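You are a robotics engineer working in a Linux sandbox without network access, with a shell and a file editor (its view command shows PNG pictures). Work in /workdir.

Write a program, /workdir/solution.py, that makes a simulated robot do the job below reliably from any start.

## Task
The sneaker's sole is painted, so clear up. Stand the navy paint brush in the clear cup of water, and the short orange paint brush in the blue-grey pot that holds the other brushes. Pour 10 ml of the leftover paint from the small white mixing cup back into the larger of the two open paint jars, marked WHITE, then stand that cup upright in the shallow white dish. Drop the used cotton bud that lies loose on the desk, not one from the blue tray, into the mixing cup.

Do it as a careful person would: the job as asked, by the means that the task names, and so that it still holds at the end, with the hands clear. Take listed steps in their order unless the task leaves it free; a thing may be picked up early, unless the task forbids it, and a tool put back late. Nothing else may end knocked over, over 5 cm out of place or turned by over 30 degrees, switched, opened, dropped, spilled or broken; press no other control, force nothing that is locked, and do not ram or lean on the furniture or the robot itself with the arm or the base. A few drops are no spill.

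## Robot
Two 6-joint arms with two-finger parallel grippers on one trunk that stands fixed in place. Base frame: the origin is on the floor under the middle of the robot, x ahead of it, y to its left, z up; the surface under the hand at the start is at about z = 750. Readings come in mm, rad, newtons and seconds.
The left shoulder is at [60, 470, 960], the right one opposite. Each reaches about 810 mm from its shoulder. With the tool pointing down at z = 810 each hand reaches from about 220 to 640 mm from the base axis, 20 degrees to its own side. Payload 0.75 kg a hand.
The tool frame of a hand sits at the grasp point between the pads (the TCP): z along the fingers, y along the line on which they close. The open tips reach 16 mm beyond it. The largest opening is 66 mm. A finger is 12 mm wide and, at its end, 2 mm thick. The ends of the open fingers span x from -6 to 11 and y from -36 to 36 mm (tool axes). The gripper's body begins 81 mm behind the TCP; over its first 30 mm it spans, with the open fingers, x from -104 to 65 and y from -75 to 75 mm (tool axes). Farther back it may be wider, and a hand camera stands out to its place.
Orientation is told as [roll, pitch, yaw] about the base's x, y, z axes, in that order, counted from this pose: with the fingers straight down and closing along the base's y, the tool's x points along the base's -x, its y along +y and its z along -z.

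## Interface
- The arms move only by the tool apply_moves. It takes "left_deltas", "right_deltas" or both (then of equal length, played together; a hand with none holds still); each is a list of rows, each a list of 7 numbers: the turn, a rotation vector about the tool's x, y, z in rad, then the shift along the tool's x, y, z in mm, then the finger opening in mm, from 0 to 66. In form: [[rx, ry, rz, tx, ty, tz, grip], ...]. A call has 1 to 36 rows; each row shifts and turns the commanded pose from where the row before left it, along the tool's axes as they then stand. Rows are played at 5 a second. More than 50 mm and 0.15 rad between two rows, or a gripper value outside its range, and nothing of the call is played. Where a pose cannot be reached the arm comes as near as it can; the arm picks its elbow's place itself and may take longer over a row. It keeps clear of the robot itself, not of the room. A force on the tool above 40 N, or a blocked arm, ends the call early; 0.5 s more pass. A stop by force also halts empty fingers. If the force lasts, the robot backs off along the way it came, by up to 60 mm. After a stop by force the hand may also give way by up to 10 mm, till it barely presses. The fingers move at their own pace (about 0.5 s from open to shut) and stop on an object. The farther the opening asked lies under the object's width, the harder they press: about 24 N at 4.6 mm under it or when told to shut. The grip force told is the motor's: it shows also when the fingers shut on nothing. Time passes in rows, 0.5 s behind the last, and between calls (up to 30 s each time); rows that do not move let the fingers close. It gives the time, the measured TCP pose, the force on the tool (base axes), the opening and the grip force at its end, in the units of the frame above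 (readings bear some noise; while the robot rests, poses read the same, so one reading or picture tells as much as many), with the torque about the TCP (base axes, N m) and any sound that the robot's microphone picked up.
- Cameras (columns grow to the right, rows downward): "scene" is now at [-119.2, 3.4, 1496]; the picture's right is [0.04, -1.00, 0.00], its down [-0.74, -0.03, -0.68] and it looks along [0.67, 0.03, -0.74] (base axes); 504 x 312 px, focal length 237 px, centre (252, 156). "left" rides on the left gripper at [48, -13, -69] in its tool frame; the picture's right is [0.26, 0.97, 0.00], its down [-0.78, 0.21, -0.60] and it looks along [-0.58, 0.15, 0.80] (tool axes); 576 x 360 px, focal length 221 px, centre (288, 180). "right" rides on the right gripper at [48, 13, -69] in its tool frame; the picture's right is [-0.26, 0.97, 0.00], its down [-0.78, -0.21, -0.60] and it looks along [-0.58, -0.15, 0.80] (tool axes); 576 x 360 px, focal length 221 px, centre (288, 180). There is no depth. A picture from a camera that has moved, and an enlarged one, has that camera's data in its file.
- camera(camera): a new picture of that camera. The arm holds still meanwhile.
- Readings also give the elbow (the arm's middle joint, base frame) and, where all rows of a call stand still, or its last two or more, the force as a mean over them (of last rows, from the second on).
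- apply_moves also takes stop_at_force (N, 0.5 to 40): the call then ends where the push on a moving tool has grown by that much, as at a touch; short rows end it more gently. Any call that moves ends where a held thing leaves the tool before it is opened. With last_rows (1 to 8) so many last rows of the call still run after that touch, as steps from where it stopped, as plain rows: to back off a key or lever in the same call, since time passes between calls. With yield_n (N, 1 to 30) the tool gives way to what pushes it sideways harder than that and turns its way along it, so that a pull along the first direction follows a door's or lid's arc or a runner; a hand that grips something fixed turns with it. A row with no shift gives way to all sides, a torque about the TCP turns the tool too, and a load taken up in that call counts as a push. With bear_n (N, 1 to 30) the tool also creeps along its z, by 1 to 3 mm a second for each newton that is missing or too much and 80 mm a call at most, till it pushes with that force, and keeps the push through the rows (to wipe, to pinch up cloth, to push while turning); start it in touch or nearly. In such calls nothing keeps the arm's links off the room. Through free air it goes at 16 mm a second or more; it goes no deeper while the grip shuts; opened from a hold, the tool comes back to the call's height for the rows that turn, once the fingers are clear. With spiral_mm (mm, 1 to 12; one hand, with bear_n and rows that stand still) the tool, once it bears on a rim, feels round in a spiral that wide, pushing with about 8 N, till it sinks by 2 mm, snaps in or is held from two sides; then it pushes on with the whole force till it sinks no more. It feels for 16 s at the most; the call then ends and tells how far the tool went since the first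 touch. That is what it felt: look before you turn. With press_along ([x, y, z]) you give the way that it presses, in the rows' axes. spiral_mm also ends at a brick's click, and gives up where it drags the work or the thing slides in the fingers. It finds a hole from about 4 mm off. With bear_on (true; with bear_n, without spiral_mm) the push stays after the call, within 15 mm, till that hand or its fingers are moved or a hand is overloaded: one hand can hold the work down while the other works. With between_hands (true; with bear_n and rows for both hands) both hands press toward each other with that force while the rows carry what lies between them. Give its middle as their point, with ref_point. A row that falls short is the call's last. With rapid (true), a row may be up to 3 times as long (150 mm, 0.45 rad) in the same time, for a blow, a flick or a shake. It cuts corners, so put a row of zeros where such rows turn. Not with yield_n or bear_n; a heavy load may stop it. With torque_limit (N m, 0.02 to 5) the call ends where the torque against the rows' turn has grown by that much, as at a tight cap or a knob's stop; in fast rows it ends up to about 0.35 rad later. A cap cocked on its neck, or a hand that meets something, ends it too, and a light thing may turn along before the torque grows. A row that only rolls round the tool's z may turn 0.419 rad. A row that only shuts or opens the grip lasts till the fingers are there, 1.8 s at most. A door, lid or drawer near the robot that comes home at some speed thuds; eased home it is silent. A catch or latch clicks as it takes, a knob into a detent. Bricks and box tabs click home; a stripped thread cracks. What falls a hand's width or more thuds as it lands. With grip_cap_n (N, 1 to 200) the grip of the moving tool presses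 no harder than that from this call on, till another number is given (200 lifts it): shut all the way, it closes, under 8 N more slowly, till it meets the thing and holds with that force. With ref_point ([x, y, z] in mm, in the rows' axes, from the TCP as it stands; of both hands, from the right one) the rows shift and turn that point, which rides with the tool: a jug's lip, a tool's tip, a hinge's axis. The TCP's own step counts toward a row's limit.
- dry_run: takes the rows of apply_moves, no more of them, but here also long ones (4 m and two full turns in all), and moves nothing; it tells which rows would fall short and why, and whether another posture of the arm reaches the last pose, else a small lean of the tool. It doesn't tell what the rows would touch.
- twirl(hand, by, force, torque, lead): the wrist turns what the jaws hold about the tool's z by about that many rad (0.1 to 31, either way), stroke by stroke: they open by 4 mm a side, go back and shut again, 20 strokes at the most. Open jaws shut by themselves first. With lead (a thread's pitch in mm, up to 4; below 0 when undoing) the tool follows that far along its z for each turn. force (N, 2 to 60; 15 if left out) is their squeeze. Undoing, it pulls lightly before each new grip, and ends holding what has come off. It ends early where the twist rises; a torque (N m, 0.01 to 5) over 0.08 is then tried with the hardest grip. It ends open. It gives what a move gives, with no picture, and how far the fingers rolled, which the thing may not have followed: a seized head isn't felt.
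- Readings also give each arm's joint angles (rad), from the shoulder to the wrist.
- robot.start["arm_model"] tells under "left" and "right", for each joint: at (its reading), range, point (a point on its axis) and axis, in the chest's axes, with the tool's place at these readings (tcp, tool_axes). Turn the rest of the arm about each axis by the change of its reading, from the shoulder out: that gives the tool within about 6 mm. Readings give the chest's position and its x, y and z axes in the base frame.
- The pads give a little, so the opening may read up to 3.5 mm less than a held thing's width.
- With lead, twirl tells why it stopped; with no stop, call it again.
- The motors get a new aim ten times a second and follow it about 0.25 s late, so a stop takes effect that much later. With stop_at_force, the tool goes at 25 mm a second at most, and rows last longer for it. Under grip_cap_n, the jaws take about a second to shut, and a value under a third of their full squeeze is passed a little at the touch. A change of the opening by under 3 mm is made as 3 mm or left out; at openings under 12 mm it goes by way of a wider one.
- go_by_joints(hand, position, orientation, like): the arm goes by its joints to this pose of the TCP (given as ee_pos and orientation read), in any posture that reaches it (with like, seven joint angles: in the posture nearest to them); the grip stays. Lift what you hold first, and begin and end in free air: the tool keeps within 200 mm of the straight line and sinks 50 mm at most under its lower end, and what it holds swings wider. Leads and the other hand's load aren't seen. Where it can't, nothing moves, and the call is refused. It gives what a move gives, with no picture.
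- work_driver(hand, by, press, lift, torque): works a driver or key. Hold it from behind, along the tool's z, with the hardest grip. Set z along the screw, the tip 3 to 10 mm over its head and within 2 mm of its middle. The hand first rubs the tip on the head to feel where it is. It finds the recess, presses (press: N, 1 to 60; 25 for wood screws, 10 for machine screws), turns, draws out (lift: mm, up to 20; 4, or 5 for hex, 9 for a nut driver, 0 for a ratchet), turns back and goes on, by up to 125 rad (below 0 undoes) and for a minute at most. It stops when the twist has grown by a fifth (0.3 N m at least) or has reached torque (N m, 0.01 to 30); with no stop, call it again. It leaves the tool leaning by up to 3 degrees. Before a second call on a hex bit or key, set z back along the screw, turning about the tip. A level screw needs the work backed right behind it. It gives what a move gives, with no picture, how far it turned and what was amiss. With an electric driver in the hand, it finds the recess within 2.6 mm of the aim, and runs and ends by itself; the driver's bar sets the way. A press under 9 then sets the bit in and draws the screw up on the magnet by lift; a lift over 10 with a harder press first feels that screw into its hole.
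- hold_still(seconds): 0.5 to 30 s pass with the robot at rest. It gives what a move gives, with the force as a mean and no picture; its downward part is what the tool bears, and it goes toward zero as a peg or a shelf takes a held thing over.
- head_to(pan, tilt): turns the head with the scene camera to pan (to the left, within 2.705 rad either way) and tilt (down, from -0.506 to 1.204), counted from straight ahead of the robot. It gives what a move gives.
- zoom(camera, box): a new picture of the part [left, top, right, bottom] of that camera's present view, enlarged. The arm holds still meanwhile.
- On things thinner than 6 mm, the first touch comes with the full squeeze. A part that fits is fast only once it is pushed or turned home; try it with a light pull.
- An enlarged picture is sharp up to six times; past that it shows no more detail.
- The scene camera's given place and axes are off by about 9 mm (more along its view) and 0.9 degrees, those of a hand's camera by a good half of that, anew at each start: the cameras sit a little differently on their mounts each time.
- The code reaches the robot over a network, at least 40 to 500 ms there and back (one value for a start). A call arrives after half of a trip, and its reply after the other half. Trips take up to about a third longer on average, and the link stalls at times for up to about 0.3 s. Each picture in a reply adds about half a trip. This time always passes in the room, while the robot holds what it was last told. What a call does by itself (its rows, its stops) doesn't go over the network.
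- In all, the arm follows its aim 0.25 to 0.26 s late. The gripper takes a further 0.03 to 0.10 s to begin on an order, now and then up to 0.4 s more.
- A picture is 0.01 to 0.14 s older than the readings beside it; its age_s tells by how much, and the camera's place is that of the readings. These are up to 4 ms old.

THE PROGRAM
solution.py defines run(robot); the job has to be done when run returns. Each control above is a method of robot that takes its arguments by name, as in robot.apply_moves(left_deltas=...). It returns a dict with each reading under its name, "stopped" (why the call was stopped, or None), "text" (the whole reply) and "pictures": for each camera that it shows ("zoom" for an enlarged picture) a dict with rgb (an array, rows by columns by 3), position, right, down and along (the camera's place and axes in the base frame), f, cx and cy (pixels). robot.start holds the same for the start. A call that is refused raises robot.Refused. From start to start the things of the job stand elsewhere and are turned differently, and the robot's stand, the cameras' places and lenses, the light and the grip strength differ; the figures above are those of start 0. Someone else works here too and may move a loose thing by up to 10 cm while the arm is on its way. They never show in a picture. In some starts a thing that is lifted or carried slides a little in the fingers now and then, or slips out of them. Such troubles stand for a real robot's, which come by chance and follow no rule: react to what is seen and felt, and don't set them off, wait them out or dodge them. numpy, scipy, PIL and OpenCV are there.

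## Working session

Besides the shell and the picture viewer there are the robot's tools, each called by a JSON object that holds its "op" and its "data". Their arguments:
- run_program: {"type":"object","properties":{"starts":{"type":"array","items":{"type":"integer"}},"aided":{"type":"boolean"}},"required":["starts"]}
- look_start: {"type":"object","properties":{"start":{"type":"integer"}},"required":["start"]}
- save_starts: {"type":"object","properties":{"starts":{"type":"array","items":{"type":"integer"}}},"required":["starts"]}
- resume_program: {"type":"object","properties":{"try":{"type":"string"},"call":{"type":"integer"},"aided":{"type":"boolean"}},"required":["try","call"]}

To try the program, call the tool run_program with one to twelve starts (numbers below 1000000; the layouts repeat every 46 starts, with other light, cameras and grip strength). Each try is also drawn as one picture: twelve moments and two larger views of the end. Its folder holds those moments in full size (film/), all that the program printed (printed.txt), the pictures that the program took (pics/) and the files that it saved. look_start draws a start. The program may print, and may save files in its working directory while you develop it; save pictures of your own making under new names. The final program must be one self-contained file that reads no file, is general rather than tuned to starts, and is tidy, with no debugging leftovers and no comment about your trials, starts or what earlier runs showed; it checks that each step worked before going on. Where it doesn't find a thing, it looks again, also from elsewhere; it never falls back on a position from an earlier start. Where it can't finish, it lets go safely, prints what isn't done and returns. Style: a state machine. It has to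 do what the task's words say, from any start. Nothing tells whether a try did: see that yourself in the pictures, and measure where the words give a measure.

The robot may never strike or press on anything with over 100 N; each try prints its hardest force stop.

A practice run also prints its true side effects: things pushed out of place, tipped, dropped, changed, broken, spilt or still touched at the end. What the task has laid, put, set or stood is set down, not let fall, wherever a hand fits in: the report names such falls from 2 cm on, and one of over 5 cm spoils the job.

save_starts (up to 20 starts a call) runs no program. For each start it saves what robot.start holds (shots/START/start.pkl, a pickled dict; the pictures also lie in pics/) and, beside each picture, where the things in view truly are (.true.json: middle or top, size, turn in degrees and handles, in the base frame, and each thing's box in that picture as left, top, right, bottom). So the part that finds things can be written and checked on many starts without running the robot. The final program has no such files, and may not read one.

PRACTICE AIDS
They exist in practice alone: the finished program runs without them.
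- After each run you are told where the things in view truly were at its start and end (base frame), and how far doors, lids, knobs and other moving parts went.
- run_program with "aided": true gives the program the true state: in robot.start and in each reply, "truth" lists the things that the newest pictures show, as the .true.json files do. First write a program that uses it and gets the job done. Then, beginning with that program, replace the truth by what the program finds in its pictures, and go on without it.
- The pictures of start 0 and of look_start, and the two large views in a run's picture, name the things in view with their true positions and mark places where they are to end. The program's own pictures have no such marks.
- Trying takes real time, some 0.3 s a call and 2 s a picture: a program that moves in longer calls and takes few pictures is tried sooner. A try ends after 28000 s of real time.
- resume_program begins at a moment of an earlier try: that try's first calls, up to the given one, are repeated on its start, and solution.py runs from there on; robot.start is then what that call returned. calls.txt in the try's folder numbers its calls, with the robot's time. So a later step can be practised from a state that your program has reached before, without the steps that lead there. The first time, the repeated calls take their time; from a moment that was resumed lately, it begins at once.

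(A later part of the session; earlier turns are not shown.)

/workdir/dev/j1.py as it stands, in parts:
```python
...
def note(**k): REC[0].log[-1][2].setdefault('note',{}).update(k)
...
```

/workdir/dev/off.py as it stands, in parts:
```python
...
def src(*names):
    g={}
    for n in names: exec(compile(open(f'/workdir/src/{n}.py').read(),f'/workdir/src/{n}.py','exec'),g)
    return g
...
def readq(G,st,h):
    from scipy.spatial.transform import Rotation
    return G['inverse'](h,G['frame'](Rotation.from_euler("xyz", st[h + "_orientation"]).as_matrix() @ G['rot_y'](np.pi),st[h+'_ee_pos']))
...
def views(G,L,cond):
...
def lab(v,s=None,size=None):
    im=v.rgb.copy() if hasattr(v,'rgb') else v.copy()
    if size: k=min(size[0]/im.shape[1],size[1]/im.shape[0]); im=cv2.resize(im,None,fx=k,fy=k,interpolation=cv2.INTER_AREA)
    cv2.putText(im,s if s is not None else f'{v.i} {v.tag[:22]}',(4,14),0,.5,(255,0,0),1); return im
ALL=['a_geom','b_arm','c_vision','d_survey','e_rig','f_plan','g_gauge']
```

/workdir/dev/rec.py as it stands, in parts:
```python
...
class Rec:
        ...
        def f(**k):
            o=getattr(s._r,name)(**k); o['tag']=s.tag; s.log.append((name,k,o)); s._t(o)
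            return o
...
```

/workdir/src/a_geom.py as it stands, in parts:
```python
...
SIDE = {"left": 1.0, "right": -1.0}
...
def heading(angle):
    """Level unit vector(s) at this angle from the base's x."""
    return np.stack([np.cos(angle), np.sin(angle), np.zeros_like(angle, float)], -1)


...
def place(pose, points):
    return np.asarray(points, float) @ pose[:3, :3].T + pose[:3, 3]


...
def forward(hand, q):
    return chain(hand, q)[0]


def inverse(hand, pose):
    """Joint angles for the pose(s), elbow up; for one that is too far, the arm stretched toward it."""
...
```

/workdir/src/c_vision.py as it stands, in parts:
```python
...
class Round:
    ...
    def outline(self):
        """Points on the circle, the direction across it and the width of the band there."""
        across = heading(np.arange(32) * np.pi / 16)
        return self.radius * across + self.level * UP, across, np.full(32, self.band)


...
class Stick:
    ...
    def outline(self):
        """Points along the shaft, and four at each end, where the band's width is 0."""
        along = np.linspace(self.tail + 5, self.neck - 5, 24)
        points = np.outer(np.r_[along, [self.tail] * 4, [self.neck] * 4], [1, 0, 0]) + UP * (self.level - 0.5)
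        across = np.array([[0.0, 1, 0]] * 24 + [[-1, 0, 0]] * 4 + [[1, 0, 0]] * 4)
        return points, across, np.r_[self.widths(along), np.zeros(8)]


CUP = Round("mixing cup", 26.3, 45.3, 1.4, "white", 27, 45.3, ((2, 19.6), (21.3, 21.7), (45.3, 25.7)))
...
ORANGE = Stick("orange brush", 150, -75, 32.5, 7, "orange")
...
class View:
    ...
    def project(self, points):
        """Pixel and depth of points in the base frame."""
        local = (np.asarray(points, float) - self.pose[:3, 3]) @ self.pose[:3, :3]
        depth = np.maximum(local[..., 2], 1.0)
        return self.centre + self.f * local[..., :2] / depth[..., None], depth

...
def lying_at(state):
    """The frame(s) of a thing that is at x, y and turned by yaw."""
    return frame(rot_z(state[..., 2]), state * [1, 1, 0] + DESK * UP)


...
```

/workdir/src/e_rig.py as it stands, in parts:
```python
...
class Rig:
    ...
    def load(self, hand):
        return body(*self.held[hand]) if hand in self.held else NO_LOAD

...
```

```bash
cd /workdir && for s in 0 4 6 12 3 8 9; do echo "# $s"; grep "grasp\|touch\|shut\|!! .*\(hand\|left the\)" runs/019_start$s/dbg.txt | grep -v "^==" | sed 's/force \[.*\] //; s/Trouble//' | cut -c1-70 | tr -s ' ' | tr '\n' ' ' | sed 's/grasp/\n/g' | grep touch; done
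```

```text
# 0
 right tilt 40 bank 0 skew 0 1  touch -0.4  shut: width 4.6 toe z -0.4  
 right tilt 10 bank 0 skew 15 -1  touch 1.3  !! ('the right arm was stopped: stopped in row 2 (right hand): the   
 right tilt 10 bank 0 skew 15 -1  touch -1.0  shut: width 5.0 toe z -1.3  
 left tilt 10 bank 10 skew 20 -1  touch 1.3  touch 1.2  shut: width 3.8 toe z 1.5 
# 4
 right tilt -30 bank 0 skew 0 1  touch -1.6  shut: width 4.8 toe z -1.6  
 right tilt 40 bank 0 skew 15 -1  touch 0.5  shut: width 4.8 toe z 0.4  
 left tilt 45 bank 0 skew 10 -1  touch 1.0  shut: width 3.5 toe z -1.5 
# 6
 right tilt 40 bank 0 skew 0 1  touch -1.6  shut: width 0.0 toe z -1.4  !! ('the navy brush is not in the hand')  
 right tilt 30 bank 0 skew 15 1  touch -0.1  shut: width 5.5 toe z 0.0  
 right tilt 0 bank 0 skew 0 -1  touch -3.3  shut: width 5.9 toe z -3.1  
 left tilt 40 bank 0 skew 10 -1  touch 0.3  shut: width 3.7 toe z 0.4 
# 12
 right tilt 20 bank 0 skew 0 1  touch -0.9  shut: width 5.5 toe z -0.9  
 right tilt 10 bank 0 skew 0 -1  touch -1.8  shut: width 5.0 toe z -1.7  
 right tilt 29 bank -10 skew 10 1  touch -1.1  touch 0.6  shut: width 0.0 toe z 3.3  !! ('the cotton bud is not in the hand')  
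 left tilt 50 bank 0 skew 0 -1  touch 0.6  shut: width 3.6 toe z 0.7 
# 3
 right tilt 20 bank -10 skew 15 1  touch -1.0  touch 0.6  !! ('the right arm was stopped: stopped in row 2 (right hand): the   
 right tilt 0 bank 0 skew 0 1  touch -0.4  shut: width 4.7 toe z -0.4  
 right tilt -20 bank 0 skew 0 -1  touch -1.2  shut: width 5.5 toe z -1.3  
 left tilt 40 bank 0 skew 10 -1  touch 0.6  shut: width 4.4 toe z 0.9 
# 8
 right tilt -20 bank 0 skew 0 1  touch 0.1  shut: width 5.6 toe z 0.1  
 right tilt 30 bank 0 skew 0 1  touch 4.7  !! ('the right arm was stopped: stopped in row 3 (right hand): the   
 right tilt -29 bank 10 skew 0 1  touch 0.7  touch -0.3  shut: width 0.0 toe z 2.2  !! ('the cotton bud is not in the hand')  
 right tilt 20 bank 0 skew 10 1  touch 4.5  shut: width 0.0 toe z 3.1  !! ('the cotton bud is not in the hand')  
 right tilt -20 bank -10 skew 10 1  touch 4.1  touch 4.3  shut: width 0.0 toe z 5.4  !! ('the cotton bud is not in the hand')  
 right tilt 20 bank 10 skew 0 1  touch -0.5  touch -0.3  shut: width 3.7 toe z 0.1 
# 9
 right tilt 20 bank 10 skew 15 1  touch 0.1  touch 1.4  shut: width 0.0 toe z 5.2  !! ('the navy brush is not in the hand')  
 right tilt 0 bank -10 skew 15 1  touch 0.4  touch 0.4  shut: width 4.6 toe z 1.9  
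 right relay tilt -30 bank 0 skew 0 -1  touch -2.5  shut: width 4.3 toe z -2.2  
 right tilt 20 bank 0 skew 15 -1  touch -1.7  shut: width 4.9 toe z -1.7 
```

```bash
cd /workdir && cat > tmp/td.py <<'EOF'
# every stick grasp: steps of the touch, closing, and the stick's true place in the tool frame
from off import *
G=src(*ALL); globals().update(G)
for run in sys.argv[1:]:
    L=load(run); off={}; o_=''
    for i,(n,k,o) in enumerate(L):
        h='left' if 'left_deltas' in k else 'right'; tag=o.get('tag','')
        if n=='apply_moves' and tag.startswith('pick') and 'cup' not in tag and ('touch' in tag or o_):
            def T(o): return forward(h,readq(G,o,h)+off[h])
            def toe(o): return place(T(o),[[x,y*(o[h+'_grip_width']/2+2),16] for x in(-5.5,8.3) for y in(-1,1)])[:,2].min()-750
            def st(o):
                t=[t for t in o.get('truth',[]) if {'nav':'navy','ora':'orange','bud':'cotton bud'}[tag[5:8]] in t['name']]
                if not t: return ''
                a=np.linalg.inv(T(o)); c=place(a,t[0]['centre']); d=a[:3,:3]@heading(np.radians(t[0]['yaw'])); s=(np.array([1.4,0,16])-c)@d
                return 'y%.0f' %(c+s*d)[1]
            if not o_: a=T(last); o_='%s %d %s t%.0f b%.0f %s z%.1f(%.0f)'%(run[-2:],i,tag[5:8],np.degrees(np.arcsin(-a[2,0])),np.degrees(np.arcsin(a[2,1])),st(last),toe(last),last[h+'_contact_force'][2])
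            if 'touch' in tag: o_+=' %.1f(%.0f)'%(toe(o),o[h+'_contact_force'][2])
            elif 'set_grip' in tag and not o['stopped']: o_+=' W%.1f z%.1f %s'%(o[h+'_grip_width'],toe(o),st(o))
            else: print(o_,'| up W%.1f'%o[h+'_grip_width'],'STOP'*bool(o['stopped']),st(o)); o_=''
        if 'left_ee_pos' in o: last=o
        if 'note' in o and 'tools' in o['note']:
            for hh in SIDE: off[hh]=inverse(hh,o['note']['tools'][hh])-readq(G,last,hh)
EOF
./py tmp/td.py 019_start0 019_start6 019_start8 019_start12 019_start4 019_start3
```

```text
t0 55 nav t40 b0 y-8 z6.4(5) 4.3(6) 2.1(6) -0.3(9) -0.4(13) -0.4(4) W5.2 z-0.4 y-4 W4.6 z-0.4 y-4 | up W4.6  y-5
t0 99 ora t10 b-0 y6 z7.2(5) 1.7(5) 1.5(5) 1.3(0) W4.4 z2.1 y4 | up W0.0 STOP y4
t0 119 ora t10 b-0 y4 z9.1(4) 7.0(5) 4.2(5) 2.2(5) 1.6(5) -0.8(4) -1.0(5) -1.0(3) W5.6 z-1.3 y3 W5.0 z-1.3 y2 | up W5.0  y2
t0 245 bud t10 b10 y-11 z8.3(5) 6.7(5) 4.8(6) 2.8(5) 1.4(6) 1.3(9) 1.3(5) W15.8 z1.2 y-6 1.2(7) 1.2(2) W4.2 z1.2 y-5 W3.8 z1.2 y-5 | up W3.8  y-5
t6 55 nav t40 b0 y40 z6.7(7) 4.6(7) 2.9(7) 0.0(8) -1.5(8) -1.6(12) -1.6(3) W0.0 z-1.5 y41 W0.0 z-1.4 y41 | up W0.0  y39
t6 81 nav t30 b-0 y-0 z6.8(6) 5.5(5) 2.7(6) 0.3(7) -0.1(11) -0.1(-1) W5.9 z0.0 y1 W5.5 z-0.0 y1 | up W5.5  y1
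t6 118 ora t-0 b-0 y3 z6.5(6) 4.7(6) 2.4(6) -0.3(5) -1.8(5) -3.3(8) -3.4(13) -3.3(3) W5.9 z-3.1 y3 W5.9 z-3.1 y3 | up W5.9  y4
t6 235 bud t40 b-0 y3 z5.2(6) 2.7(6) 0.9(8) 0.3(6) 0.2(9) 0.3(3) W4.4 z0.4 y5 W3.7 z0.4 y5 | up W3.7  y3
t8 51 nav t-21 b0 y3 z6.7(6) 4.4(6) 2.6(6) 0.2(6) -0.1(9) 0.1(0) W5.6 z0.2 y3 W5.6 z0.1 y3 | up W5.6  y3
t8 322 bud t30 b-0 y4 z6.6(6) 4.5(6) 4.9(6) 4.7(2) | up W0.0 STOP y3
t8 346 bud t-29 b10 y-2 z1.2(5) 1.0(6) 0.7(3) W11.8 z-0.5 y-2 -0.5(4) -0.3(2) W0.0 z2.2 y-2 W0.0 z2.2 y-2 | up W0.0  y-7
t8 376 bud t20 b0 y1 z10.7(5) 6.8(5) 5.0(5) 4.9(5) 4.5(3) W0.0 z3.1 y2 W0.0 z3.1 y2 | up W0.0  y4
t8 404 bud t-20 b-10 y-1 z7.2(5) 4.6(5) 4.4(5) 4.1(2) W13.9 z4.6 y-1 4.5(3) 4.3(0) W0.0 z5.3 y-1 W0.0 z5.4 y-1 | up W0.0  y0
t8 435 bud t20 b10 y3 z1.9(6) -0.5(8) -0.5(9) -0.5(5) W11.8 z-0.3 y5 -0.3(6) -0.3(2) W4.7 z-0.2 y3 W3.7 z-0.2 y3 | up W3.7  y3
12 72 nav t20 b-0 y2 z6.7(6) 4.5(6) 2.4(6) 0.2(5) -0.9(12) -0.9(18) -0.9(2) W5.5 z-0.9 y1 W5.5 z-0.9 y1 | up W5.5  y1
12 115 ora t10 b0 y-3 z7.9(5) 6.1(6) 4.5(5) 1.6(5) -0.7(5) -1.8(9) -1.8(14) -1.8(3) W5.8 z-1.7 y-0 W5.0 z-1.7 y0 | up W5.0  y-0
12 251 bud t30 b-10 y5 z6.0(5) 4.3(5) 2.4(5) -0.1(5) -1.2(7) -1.1(8) -1.1(3) W14.0 z-0.1 y5 -0.1(4) 0.6(3) W0.0 z3.5 y-3 W0.0 z3.3 y-4 | up W0.0  y-5
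12 289 bud t50 b-0 y-5 z5.2(8) 3.9(6) 1.3(8) 0.6(10) 0.6(10) 0.6(-1) W4.2 z1.1 y-2 W3.6 z0.7 y-3 | up W3.6  y-3
t4 52 nav t-30 b0 y4 z7.1(5) 5.3(5) 3.6(4) 1.3(6) -1.5(7) -1.6(9) -1.6(4) W5.4 z-1.6 y4 W4.8 z-1.6 y3 | up W4.8  y4
t4 92 ora t40 b0 y0 z5.7(6) 3.9(7) 1.9(6) 0.6(10) 0.6(18) 0.5(-1) W5.8 z0.5 y5 W4.8 z0.4 y4 | up W4.8  y5
t4 212 bud t46 b0 y-4 z10.6(6) 7.3(6) 5.2(6) 1.0(7) 1.0(7) 1.0(1) W4.2 z-1.6 y-4 W3.5 z-1.5 y-4 | up W3.5  y-4
t3 56 nav t20 b-10 y-3 z5.3(6) 3.6(6) 1.3(6) -0.9(6) -0.9(12) -1.0(1) W15.1 z0.3 y-2 0.2(6) 0.6(-3) W2.9 z3.1 y-2 | up W0.0 STOP y-3
t3 81 nav t0 b-0 y5 z8.7(7) 6.6(7) 4.3(6) 1.4(6) 0.1(7) -0.3(13) -0.4(1) W5.2 z-0.5 y5 W4.7 z-0.5 y4 | up W4.7  y5
t3 121 ora t-21 b0 y3 z4.6(4) 3.3(5) 2.3(4) 0.4(5) -1.2(8) -1.2(10) -1.2(3) W6.0 z-1.3 y3 W5.5 z-1.3 y3 | up W5.5  y3
t3 246 bud t40 b0 y-5 z9.6(6) 5.7(7) 5.1(6) 2.4(5) 0.6(7) 0.5(9) 0.6(4) W4.4 z0.9 y-3 W4.4 z0.9 y-3 | up W4.4  y-4
```

```bash
cd /workdir && sed -n 2,3p runs/019_start7/dbg.txt; grep -A3 "== pick:orange" runs/019_start8/dbg.txt | head -5 | cut -c1-150;  grep -A3 "== gauge\|== pick:cup" runs/019_start8/dbg.txt | head -12 | cut -c1-150; cat > tmp/v1.py <<'EOF'
from off import *
G=src(*ALL); globals().update(G); ims=[]
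L=load('019_start7'); v=views(G,L,lambda t,n,k:'look_over' in t)[0]; ims.append(lab(v,size=(1200,600)))
L=load('019_start8'); V=views(G,L,lambda t,n,k:t.startswith('pick:orange') or t.startswith('pick:cup') or t.startswith('gauge'))
A=[V[0],[v for v in V if 'cup' in v.tag][-1]]
def dr(v):
    im=v.rgb.copy(); im[...,2][v.clear==0]=140
    for th in (ORANGE,CUP):
        if th.name in v.note['marks']:
            for u in v.project(place(lying_at(v.note['marks'][th.name]),th.outline()[0]))[0]: cv2.circle(im,tuple(u.clip(-999,999).astype(int).tolist()),1,(255,0,0),-1)
    return lab(im,f'{v.i} {v.tag}',size=(600,375))
b=np.hstack([dr(v) for v in A]); a=ims[0]; a=cv2.copyMakeBorder(a,0,0,0,max(0,b.shape[1]-a.shape[1]),0)[:,:b.shape[1]]
cv2.imwrite('/workdir/tmp/m.png',np.vstack([a,b])[...,::-1])
EOF
./py tmp/v1.py
```

```text
== look_over:navy t=4 call 5
   cup [-4  8] jar [379 205] dish [-4  6] water [-4  7] pot [-6  8] navy [-4  7] orange [-4  7]
== pick:orange t=126 call 82
   look r 0mm  +0 [-0.  0.]
   !! Trouble('the orange brush does not show where it was')
== recover:orange t=133 call 85
--
== gauge:cup t=234 call 176
   look r 3mm  +2 [0.7 0.6]
   look r 2mm  +1 [0.3 0.5]
   look r 1mm  +1 [0.3 0. ]
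--
== pick:cup t=252 call 188
   look l 0mm cup 0.36/0.8 orange 0.02/1.0 +0 [ 0. -0.]
   !! Trouble('the mixing cup does not show where it was')
== recover:cup t=266 call 193
--
== pick:cup t=272 call 201
   look l 0mm cup 0.53/1.0 orange 0.02/1.0 +0 [-0.  0.]
```

View /workdir/tmp/m.png

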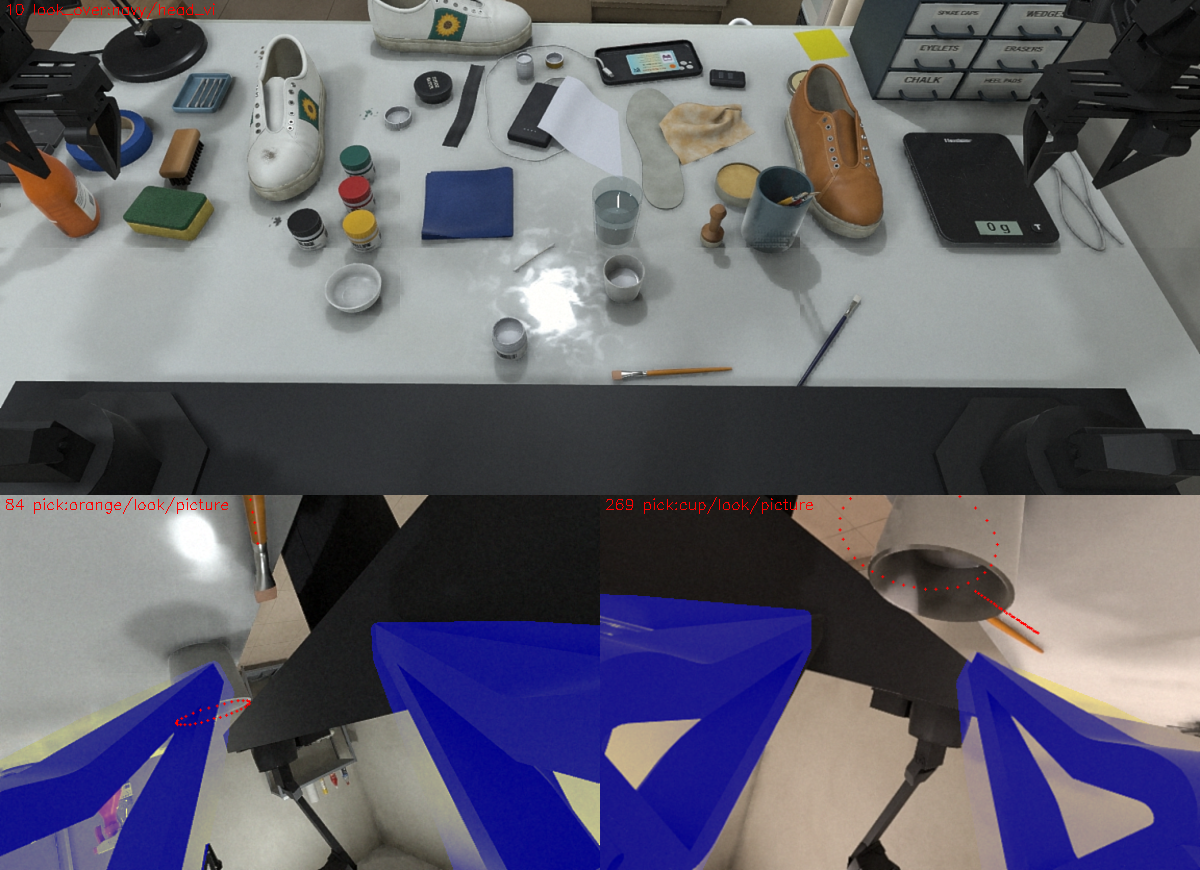

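```bash
cd /workdir && sed -n 175,406p src/c_vision.py
```

```text
def sample(image, pixels, order=1, mode="nearest"):
    return map_coordinates(image, [pixels[..., 1] - 0.5, pixels[..., 0] - 0.5], order=order, mode=mode)


def edge_field(image, contrast):
    """Edges as complex numbers: twice the gradient's angle, and a length that levels off at 1."""
    smooth = cv2.GaussianBlur(image, (0, 0), 0.7)
    slope = np.atleast_3d(cv2.Sobel(smooth, cv2.CV_32F, 1, 0) + 1j * cv2.Sobel(smooth, cv2.CV_32F, 0, 1)) / 8
    return (slope ** 2).mean(2) / ((np.abs(slope) ** 2).mean(2) + (contrast / 2) ** 2)


def blurred(field, blur):
    return cv2.GaussianBlur(field.real, (0, 0), blur) + 1j * cv2.GaussianBlur(field.imag, (0, 0), blur)


def edge_votes(field, pixels, ahead):
    """How well the edges at these pixels run toward the pixels `ahead`, from -1 to 1."""
    way = (ahead - pixels) @ [1, 1j] + 1e-9
    return -(sample(field, pixels, mode="constant") * np.conj(way) / way).real


CLIMB_STEPS = np.array([np.zeros(6)] + [sign * row for sign in (1, -1) for row in [
    *np.eye(6), *(np.eye(6)[i] + way * np.eye(6)[j] for i in range(3) for j in range(3, 6) for way in (1, -1))]])


def best_climb(score, trials, fields, strides, apart):
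    """The best score and change (turn, shift) that is reached uphill from the best few trials, field by field."""
    scores = np.concatenate([score(part, fields[0]) for part in np.array_split(trials, len(trials) // 500 + 1)])
    starts, results = [], []
    for trial in trials[np.argsort(-scores)[:200]]:
        if len(starts) < 6 and all(np.abs(trial - other).max() > apart for other in starts):
            starts.append(trial)
    for change in starts:
        for field, stride in zip(fields, strides):
            for _ in range(15):
                values = score(change + stride * CLIMB_STEPS, field)
                change = change + stride * CLIMB_STEPS[values.argmax()]
                if values.argmax() == 0:
                    break
        results.append((values.max(), change))
    return max(results, key=lambda result: result[0])


def peaks(score, count, spacing):
    """Row and column of the best local maxima."""
    rows, columns = np.nonzero(score >= np.maximum(cv2.dilate(score, np.ones((spacing, spacing))), 1e-3))
    best = np.argsort(-score[rows, columns])[:count]
    return list(zip(rows[best], columns[best]))


def lying_at(state):
    """The frame(s) of a thing that is at x, y and turned by yaw."""
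    return frame(rot_z(state[..., 2]), state * [1, 1, 0] + DESK * UP)


@dataclass
class Trace:
    """Where a picture shows a thing's outline: for each point found, a line through the picture."""
    points: np.ndarray    # in the thing's own frame
    normals: np.ndarray   # across the outline in the picture
    offsets: np.ndarray   # of that line from the picture's centre, in focal lengths
    sigmas: np.ndarray
    shown: float          # share of the outline that is in view
    quality: float        # how clearly that share shows, 0 to 1
    shift: float          # mm between the outline and where it was expected

    @property
    def clear(self):
        return self.quality > 0.7 and self.shown > 0.3


def trace(view, thing, pose, reach):
    """Follows a thing's outline in the picture, up to `reach` mm from where `pose` puts it."""
    own, across, widths = thing.outline()
    shown = view.sees(place(pose, own))
    if isinstance(thing, Round) and thing in CAPS:   # only against the desk is a cap's edge clear
        shown &= (across @ pose[:3, :3].T) @ unit(pose[:3, 3] + thing.level * UP - view.pose[:3, 3]) > -0.05
    if shown.sum() < 8:
        return Trace(own[:0], np.zeros((0, 2)), np.zeros(0), np.zeros(0), shown.mean(), 0.0, 0.0)
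    own, across, widths = own[shown], across[shown], widths[shown]
    points = place(pose, own)
    pixels, depth = view.project(points)
    scale = view.f / depth
    tangents = unit(view.project(place(pose, own + 0.2 * np.cross(UP, across)))[0] - pixels)
    outward = view.project(place(pose, own + across))[0] - pixels
    normals = tangents[:, ::-1] * [1, -1]
    normals *= np.sign((normals * outward).sum(1))[:, None]
    is_stick = isinstance(thing, Stick)
    half = np.maximum(0.9, widths / 2 * (scale if is_stick else (normals * outward).sum(1)))
    pitch = max(0.5, np.median(scale) * np.clip(reach / 25, 1 / 6, 1 / 3))
    farthest = int(reach * np.median(scale) / pitch)
    steps = np.arange(-farthest - farthest // 3 - 5, farthest + farthest // 3 + 6) * pitch
    spread = np.where(widths > 0, 1.0, 0.3 if is_stick else 1.0) * np.maximum(scale, 1)
    image = view.channel(thing.colour)

    def slopes(aside):
        spots = pixels[:, None] + (steps + aside[:, None])[..., None] * normals[:, None]
        profile = np.mean([sample(image, spots + (k * spread[:, None] * tangents)[:, None])
                           for k in (-1.4, -0.7, 0, 0.7, 1.4)], 0)
        return 3 * gaussian_filter1d(profile, 1.5, order=1, mode="nearest")

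    rising, falling = slopes(-half * (widths > 0)), -slopes(half * (widths > 0))
    band = rising + falling
    if not is_stick:   # a rim that is wide enough to show both edges may be darker than what lies beside it
        band = np.where(half[:, None] > 1.2, np.maximum(rising, -0.6 * rising) + np.maximum(falling, -0.6 * falling), band)
    response = np.where((widths > 0)[:, None], band / 2, falling if is_stick else rising) / CONTRAST.get(thing.colour, 0.15)
    clarity = np.tanh(cv2.dilate(response, np.ones((1, 3))).clip(0))
    bulge = own[:, 0] * (normals @ normals[0]) * (widths > 0) if is_stick else np.ones(len(own))
    whole, third = np.arange(-farthest, farthest + 1), np.arange(-(farthest // 3), farthest // 3 + 1)
    shifts = np.column_stack(combinations(whole, whole, third))   # in the picture, and a turn or a change of size
    lengths = np.linalg.norm(shifts * [1, 1, 3], axis=1)
    shifts, lengths = shifts[lengths <= farthest], lengths[lengths <= farthest]
    bins = np.rint(shifts @ np.vstack([normals.T, bulge / (np.abs(bulge).max() + 1e-9)])).astype(int) + len(steps) // 2
    rows = np.arange(len(own))
    best = ((clarity + 0.3 * np.tanh(response / 2))[rows, bins].mean(1) - 1e-3 * lengths).argmax()
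    window = bins[best][:, None] + np.arange(-3, 4)
    top = window[rows, response[rows[:, None], window].argmax(1)]
    before, peak, after = (response[rows, top + k] for k in (-1, 0, 1))
    good = (peak > 0.4) & (peak >= before) & (peak >= after)
    moved = steps[top] + pitch * (before - after) / np.minimum(2 * (before - 2 * peak + after), -1e-9)
    offsets = (((pixels - view.centre) * normals).sum(1) + moved) / view.f
    sigmas = np.hypot(0.5 / view.f, 0.4 / depth) * np.where(is_stick & (widths == 0), 2.5, 1)
    return Trace(own[good], normals[good], offsets[good], sigmas[good], shown.mean(),
                 clarity[rows, bins[best]].mean(), lengths[best] * pitch / np.median(scale))


def find_round(view, thing, area):
    """Places that show this round thing's circle and colour."""
    grid = Grid(area.middle, DESK + thing.level, np.add(area.half, thing.radius), 1.0)
    flat, known = view.flatten(view.log, grid)
    field = edge_field(flat @ np.float32(CHANNEL[thing.colour]), CONTRAST.get(thing.colour, 0.15)) * known
    span = np.arange(-int(thing.radius) - 3, int(thing.radius) + 4)
    spots = span + 1j * span[:, None]
    ring = np.exp(-0.5 * (np.abs(spots) - thing.radius) ** 2)
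    ring = ring / ring.sum() * np.exp(2j * np.angle(spots))
    score = sum(cv2.filter2D(np.float32(part(field)), -1, np.float32(part(ring)), borderType=cv2.BORDER_CONSTANT)
                for part in (np.real, np.imag))
    desk, inside = view.desk_colour(area), spots[np.abs(spots) < 0.8 * thing.radius]
    found = []
    for row, column in peaks(score, 25, 9):
        middle = grid.point(row, column)
        if area.holds(middle):
            rows = np.clip(row + inside.imag.astype(int), 0, flat.shape[0] - 1)
            columns = np.clip(column + inside.real.astype(int), 0, flat.shape[1] - 1)
            disc = flat[rows, columns][known[rows, columns]]
            if len(disc) > len(inside) / 2 and HAS_COLOUR[thing.colour](*(np.median(disc, 0) - desk)):
                found.append((score[row, column], np.r_[middle[:2], 0.0]))
    return found


def find_lines(area, level, step, turn, reach, rate):
    """The best lines in an area, as (score, state); `rate(grid)` scores those along a grid's rows."""
    found = []
    for yaw in np.arange(0, np.pi, turn):
        grid = Grid(area.middle, DESK + level, np.abs(rot_z(yaw)[:2, :2]) @ area.half + reach, step, yaw)
        score = rate(grid)
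        found += [(score[peak], np.r_[grid.point(*peak)[:2], yaw]) for peak in peaks(score, 6, 15)]
    apart = []
    for score, state in sorted(found, key=lambda candidate: -candidate[0]):
        if area.holds(state) and all(np.linalg.norm(state[:2] - other[:2]) > 30 for _, other in apart):
            apart.append((score, state))
    return apart


def beside(image, rows, columns=0):
    """The image moved by so many rows and columns, one way and the other."""
    return [np.roll(image, (way * rows, way * columns), (0, 1)) for way in (1, -1)]


def ridges(image, rows, slack=0.0):
    """How much brighter each pixel is than both of those so many rows away."""
    above, below = (image - other for other in beside(image, rows))
    return np.minimum((above + below) / 2, 3 * np.minimum(above, below) + slack)


def find_bud(view, area):
    """Places on the bare desk that show a fine line with a bright bulb at each end."""
    tint = view.log - view.desk_colour(area)
    image = np.dstack([view.channel("white"), np.float32((np.ptp(tint, axis=2) < 0.25) & (tint.min(2) > -0.8))])

    def rate(grid):
        flat, known = view.flatten(image, grid)
        gray = cv2.GaussianBlur(flat[..., 0], (0, 0), 2.5, sigmaY=0.5)
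        bright = cv2.dilate(np.tanh(ridges(gray, 4, 0.03) / 0.1), np.ones((3, 1)))
        fine = cv2.dilate(np.tanh((2 * gray - sum(beside(gray, 2))) / 0.12), np.ones((3, 1)))
        line, bare = cv2.blur(fine, (65, 1)), cv2.blur(flat[..., 1] * known, (81, 13))
        around = np.maximum(*beside(cv2.blur(fine, (15, 1)), 0, 47)) + np.maximum(*beside(line, 10))
        return ((np.minimum(*beside(bright, 0, 29)) + line) / 2 - 0.35 * around) * np.clip(4 * bare - 3, 0, 1)

    return [(score, state) for score, state in find_lines(area, BUD.level, 1.0, 4 * DEG, 55, rate) if score > 0.5]


def find_brush(view, thing, area):
    """Places that show a handle of this brush's colour."""
    image = view.channel(thing.colour)
    if thing is NAVY:   # closes the gloss along the handle
        image = cv2.morphologyEx(image, cv2.MORPH_CLOSE, np.ones((3, 3)))

    def rate(grid):
        flat, known = view.flatten(image, grid)
        ridge = ridges(cv2.GaussianBlur(flat, (0, 0), 2.5, sigmaY=0.6), 4)
        return cv2.blur(np.clip(ridge / 0.5, -0.3, 1) * known, (int((thing.neck - thing.tail) / 1.5), 1))

    lines = find_lines(area, thing.level, 1.5, 2 * DEG, thing.length / 2, rate)
    return [(score, brush_state(view, image, thing, line)) for score, line in lines[:2]]


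def brush_state(view, image, thing, line):
    """Finds from its taper where along this line a brush's handle lies, and which way round."""
    flat, known = view.flatten(image, Grid(line, DESK + thing.level, (170, 8), 0.5, line[2]))
    ground = np.minimum(flat[0], flat[-1])
    depth = np.median((flat - ground).max(0)[260:420])
    widths = 0.5 * np.clip(2 * (flat - ground) / max(depth, 0.1) - 0.5, 0, 1).sum(0)
    usable = known.all(0) & (np.maximum(flat[0], flat[-1]) < np.median(ground) + depth / 2)
    along, best = np.linspace(-170, 170, len(widths)), (np.inf, 0, 0)
    for way, shift in itertools.product((1, -1), np.arange(-80.0, 81)):
        own = way * (along - shift)
        expected = np.where((own > thing.tail) & (own < thing.neck), thing.widths(own), 0)
        errors = np.abs(widths - expected)
        errors = np.where((own > thing.neck) & (own < thing.length / 2), np.abs(widths - 2) / 2, errors)
        best = min(best, (errors[usable].sum(), way, shift))
    _, way, shift = best
    return np.r_[line[:2] + shift * heading(line[2])[:2], line[2] + (way < 0) * np.pi]


def find(view, thing, area):
    """Places in the area where the picture may show the thing, as (score, state), best first."""
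    if thing is BUD:
        return find_bud(view, area)
    return (find_round if isinstance(thing, Round) else find_brush)(view, thing, area)
```

```bash
cd /workdir && ls && wc -l src/*.py && cat src/a_geom.py src/b_arm.py
```

```text
dev
mk
old
pics
py
runs
shots
solution.py
src
start0
tmp
  155 src/a_geom.py
  118 src/b_arm.py
  406 src/c_vision.py
  199 src/d_survey.py
  357 src/e_rig.py
  193 src/f_plan.py
  101 src/g_gauge.py
  475 src/h_job.py
 2004 total
"""Clears up the painting desk: brushes away, 10 ml of paint back, cup into the dish, bud into the cup.

The arms' readings are some degrees off, so every picture also refines a model of the arms and
cameras (Survey), and every move is planned in that model.  Lengths are in mm, angles in rad.
"""
import copy
import itertools
from dataclasses import dataclass
from functools import partial

import cv2
import numpy as np
from scipy.ndimage import binary_dilation, gaussian_filter1d, label, map_coordinates
from scipy.optimize import brentq, minimize
from scipy.spatial.transform import Rotation

DEG = np.pi / 180
DESK = 750.0
AHEAD, UP = np.array([1.0, 0.0, 0.0]), np.array([0.0, 0.0, 1.0])
COMPASS = np.arange(0, 360, 15) * DEG
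SIDE = {"left": 1.0, "right": -1.0}


class Trouble(Exception):
    """A step did not work out."""


# ---------------------------------------------------------------------------- geometry

def unit(v):
    return v / np.linalg.norm(v, axis=-1, keepdims=True)


def heading(angle):
    """Level unit vector(s) at this angle from the base's x."""
    return np.stack([np.cos(angle), np.sin(angle), np.zeros_like(angle, float)], -1)


def bearing(vector):
    return np.arctan2(vector[..., 1], vector[..., 0])


def rot(vector):
    return Rotation.from_rotvec(vector).as_matrix()


def rotvec(matrix):
    return Rotation.from_matrix(matrix).as_rotvec()


def rot_z(angle):
    axes = np.zeros(np.shape(angle) + (3, 3))
    axes[..., 0, 0] = axes[..., 1, 1] = np.cos(angle)
    axes[..., 1, 0], axes[..., 0, 1], axes[..., 2, 2] = np.sin(angle), -np.sin(angle), 1
    return axes


def rot_y(angle):
    axes = np.zeros(np.shape(angle) + (3, 3))
    axes[..., 0, 0] = axes[..., 2, 2] = np.cos(angle)
    axes[..., 0, 2], axes[..., 2, 0], axes[..., 1, 1] = np.sin(angle), -np.sin(angle), 1
    return axes


def frame(axes, origin, own=(0, 0, 0)):
    """The pose(s) with these axes whose point `own` lies at `origin`."""
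    origin = origin - (axes @ np.asarray(own, float)[..., None])[..., 0]
    pose = np.zeros(origin.shape[:-1] + (4, 4))
    pose[..., :3, :3], pose[..., :3, 3], pose[..., 3, 3] = axes, origin, 1
    return pose


def place(pose, points):
    return np.asarray(points, float) @ pose[:3, :3].T + pose[:3, 3]


def shifted(pose, shift):
    return frame(pose[..., :3, :3], pose[..., :3, 3] + shift)


def combinations(*values):
    """One flat array for each list of values, which together hold every combination."""
    return [column.ravel() for column in np.meshgrid(*values, indexing="ij")]


def turned(pose, turn, pivot):
    return frame(rot(turn), pivot, pivot) @ pose


def gap(a, b):
    """Distance and angle between two poses."""
    return np.linalg.norm(a[:3, 3] - b[:3, 3]), np.linalg.norm(rotvec(a[:3, :3].T @ b[:3, :3]))


def between(a, b, shares):
    turn = rotvec(b[:3, :3] @ a[:3, :3].T)
    return [frame(rot(s * turn) @ a[:3, :3], a[:3, 3] + s * (b[:3, 3] - a[:3, 3])) for s in shares]


def tool_axes(yaw, tilt=0.0):
    """Fingers down, the camera on the side opposite to `yaw`; `tilt` lowers the camera's side."""
    return rot_z(yaw) @ rot_y(np.pi - tilt)


# ---------------------------------------------------------------------------- kinematics

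UPPER_ARM = np.array([59.6, 0.0, 300.0])
FOREARM, WRIST_TO_TCP = 300.0, 199.8
JOINT_LOW = np.array([-2.0, -1.6, 0.5, -2.0, 0.3, -2.85])
JOINT_HIGH = np.array([2.0, 1.2, 2.85, 2.0, 2.05, 2.85])


def shoulder(hand):
    return np.array([60.0, 470.0 * SIDE[hand], 960.0])


def chain(hand, q):
    """The tool's pose, each joint's axis and a point on that axis."""
    sign = -SIDE[hand]
    base = rot_z(sign * q[0])
    upper = base @ rot_y(q[1])
    fore = upper @ rot_y(q[2])
    rolled = fore @ rot_z(sign * q[3])
    bent = rolled @ rot_y(q[4])
    elbow = shoulder(hand) + upper @ UPPER_ARM
    wrist = elbow + FOREARM * fore[:, 2]
    axes = np.array([sign * UP, base[:, 1], base[:, 1], sign * fore[:, 2], rolled[:, 1], sign * bent[:, 2]])
    points = np.array([shoulder(hand), shoulder(hand), elbow, wrist, wrist, wrist])
    return frame(bent @ rot_z(sign * q[5]), wrist + WRIST_TO_TCP * bent[:, 2]), axes, points


def forward(hand, q):
    return chain(hand, q)[0]


def inverse(hand, pose):
    """Joint angles for the pose(s), elbow up; for one that is too far, the arm stretched toward it."""
    sign = -SIDE[hand]
    wrist = pose[..., :3, 3] - WRIST_TO_TCP * pose[..., :3, 2] - shoulder(hand)
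    span, upper = np.linalg.norm(wrist, axis=-1), np.linalg.norm(UPPER_ARM)
    swing = bearing(wrist)
    slope = np.arccos(wrist[..., 2] / span)
    at_shoulder = np.arccos(np.clip((upper ** 2 + span ** 2 - FOREARM ** 2) / (2 * upper * span), -1, 1))
    at_wrist = np.arccos(np.clip((FOREARM ** 2 + span ** 2 - upper ** 2) / (2 * FOREARM * span), -1, 1))
    lift = slope - at_shoulder - np.arctan2(UPPER_ARM[0], UPPER_ARM[2])
    rest = rot_y(-slope - at_wrist) @ rot_z(-swing) @ pose[..., :3, :3]
    return np.stack([sign * swing, lift, slope + at_wrist - lift, sign * np.arctan2(rest[..., 1, 2], rest[..., 0, 2]),
                     np.arccos(np.clip(rest[..., 2, 2], -1, 1)), sign * np.arctan2(rest[..., 2, 1], -rest[..., 2, 0])], -1)


def joint_room(q):
    """How far the joints are from the ends of the range in use; below zero outside it."""
    return np.minimum(q - JOINT_LOW, JOINT_HIGH - q).min(-1)


# ---------------------------------------------------------------------------- motion

OPEN = 66.0
FRICTION_LAG = DEG * np.array([[-0.25, -0.65, -0.45, -0.2, -0.2, -0.2],   # reading minus command, rising
                               [0.25, 1.5, 0.5, 0.2, 0.2, 0.2]])          # the same, falling
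LEARNING = np.array([0.3, 0.8, 0.5, 0.3, 0.3, 0.3])                       # share of a new lag that is taken over


class Arm:
    """Drives one arm to wanted joint readings, leading each joint by what its friction takes."""

    def __init__(self, robot, hand):
        self.robot, self.hand = robot, hand
        self.grip = OPEN
        self.lag = FRICTION_LAG.copy()
        self.falling = np.zeros(6, int)
        self.take(robot.start)
        self.aim = self.pose

    def take(self, reply):
        hand = self.hand
        axes = Rotation.from_euler("xyz", reply[hand + "_orientation"]).as_matrix() @ rot_y(np.pi)
        self.pose = frame(axes, reply[hand + "_ee_pos"])
        self.q = inverse(hand, self.pose)
        self.force = np.array(reply[hand + "_contact_force"])
        self.width = reply[hand + "_grip_width"]
        self.clock = reply["clock"]

    def rest(self, seconds=0.5):
        self.take(self.robot.hold_still(seconds=seconds))

    def go_afresh(self, pose):
        """Goes to a pose that is given outright, after which the commanded pose is known exactly."""
        angles = Rotation.from_matrix(pose[:3, :3] @ rot_y(np.pi)).as_euler("xyz")
        self.take(self.robot.go_by_joints(hand=self.hand, position=pose[:3, 3].tolist(), orientation=angles.tolist(),
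                                          like=np.insert(inverse(self.hand, pose), 2, 0).tolist()))
        self.aim = pose

    def send(self, rows, **options):
        reply = self.robot.apply_moves(**{self.hand + "_deltas": rows}, **options)
        self.take(reply)
        if reply["stopped"]:
            self.aim = self.pose
            raise Trouble(f"the {self.hand} arm was stopped: {reply['stopped']}")
        if "out of reach" in reply["text"]:
            self.go_afresh(self.pose)
            raise Trouble(f"the {self.hand} arm fell short of a pose")

    def play(self, aims, **options):
        """Sends the commanded poses as rows."""
        rows = []
        for aim in aims:
            distance, angle = gap(self.aim, aim)
            count = int(max(distance / 48, angle / 0.145)) + 1
            for pose in between(self.aim, aim, np.arange(1, count + 1) / count):
                step = np.linalg.inv(self.aim) @ pose
                rows.append([*map(float, rotvec(step[:3, :3])), *map(float, step[:3, 3]), float(self.grip)])
                self.aim = pose
        for first in range(0, len(rows), 36):
            self.send(rows[first:first + 36], **options)

    def follow(self, path, slack=0.25 * DEG):
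        """Moves through the joint readings in `path`, a row for each; no joint turns back for less than `slack`."""
        command, expected = inverse(self.hand, self.aim), self.q.copy()
        lag, joints, driven, aims = self.lag.copy(), np.arange(6), np.zeros(6, bool), []
        short = np.abs(np.array(path) - self.q).max(0) < 3 * DEG
        lag[self.falling[short], joints[short]] = self.trailing()[short]
        for q in path:
            falling = q < expected
            moves = np.abs(q - expected) > np.where(falling == self.falling, 0.1 * DEG, slack)
            self.falling[moves], expected[moves] = falling[moves], q[moves]
            command[moves] = (q - lag[self.falling, joints])[moves]
            driven |= moves
            aims.append(forward(self.hand, command))
        self.play(aims)
        self.lag[self.falling, joints] += driven * LEARNING * (self.trailing() - self.lag[self.falling, joints])

    def trailing(self):
        """Each joint's reading less its command, as far as friction and weight can account for it."""
        usual = FRICTION_LAG[self.falling, range(6)]
        return np.clip(self.q - inverse(self.hand, self.aim), usual - 1.5 * DEG, usual + 1.5 * DEG)

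    def settle(self, q, within):
        for _ in range(3):
            distance, angle = gap(self.pose, forward(self.hand, q))
            if distance < within and angle < within * 0.5 * DEG:
                return
            self.follow([q])

    def set_grip(self, opening, **options):
        self.grip = opening
        self.play([self.aim] * 3, **options)

    def touch_down(self):
        """Sinks in small steps till the readings stop following, then takes the pressure off without lifting."""
        pressed = 0.0
        for _ in range(12):
            height = self.pose[2, 3]
            self.play([shifted(self.aim, -2 * UP)])
            sunk = height - self.pose[2, 3]
            pressed += 2 - sunk
            if sunk < 0.4:
                return self.play([shifted(self.aim, (max(pressed, 2) + 3) * UP)])
        raise Trouble(f"the {self.hand} hand does not meet the desk")


def paced(hand, path, step):
    """Resamples a joint path into rows of at most `step` mm that start and end gently."""
    path = np.array(path)
    poses = [forward(hand, q) for q in path]
    lengths = [max(d, 300 * a, 1e-6) for d, a in itertools.starmap(gap, itertools.pairwise(poses))]
    reach = np.r_[0, np.cumsum(lengths)]
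    count = int(reach[-1] / step) + (3 if reach[-1] > step / 2 else 1)
    speed = np.minimum(1, np.minimum(np.arange(1, count + 1), np.arange(count, 0, -1)) / 2.5)
    stops = np.cumsum(speed) / speed.sum() * reach[-1]
    return np.stack([np.interp(stops, reach, joint) for joint in path.T], 1)
```

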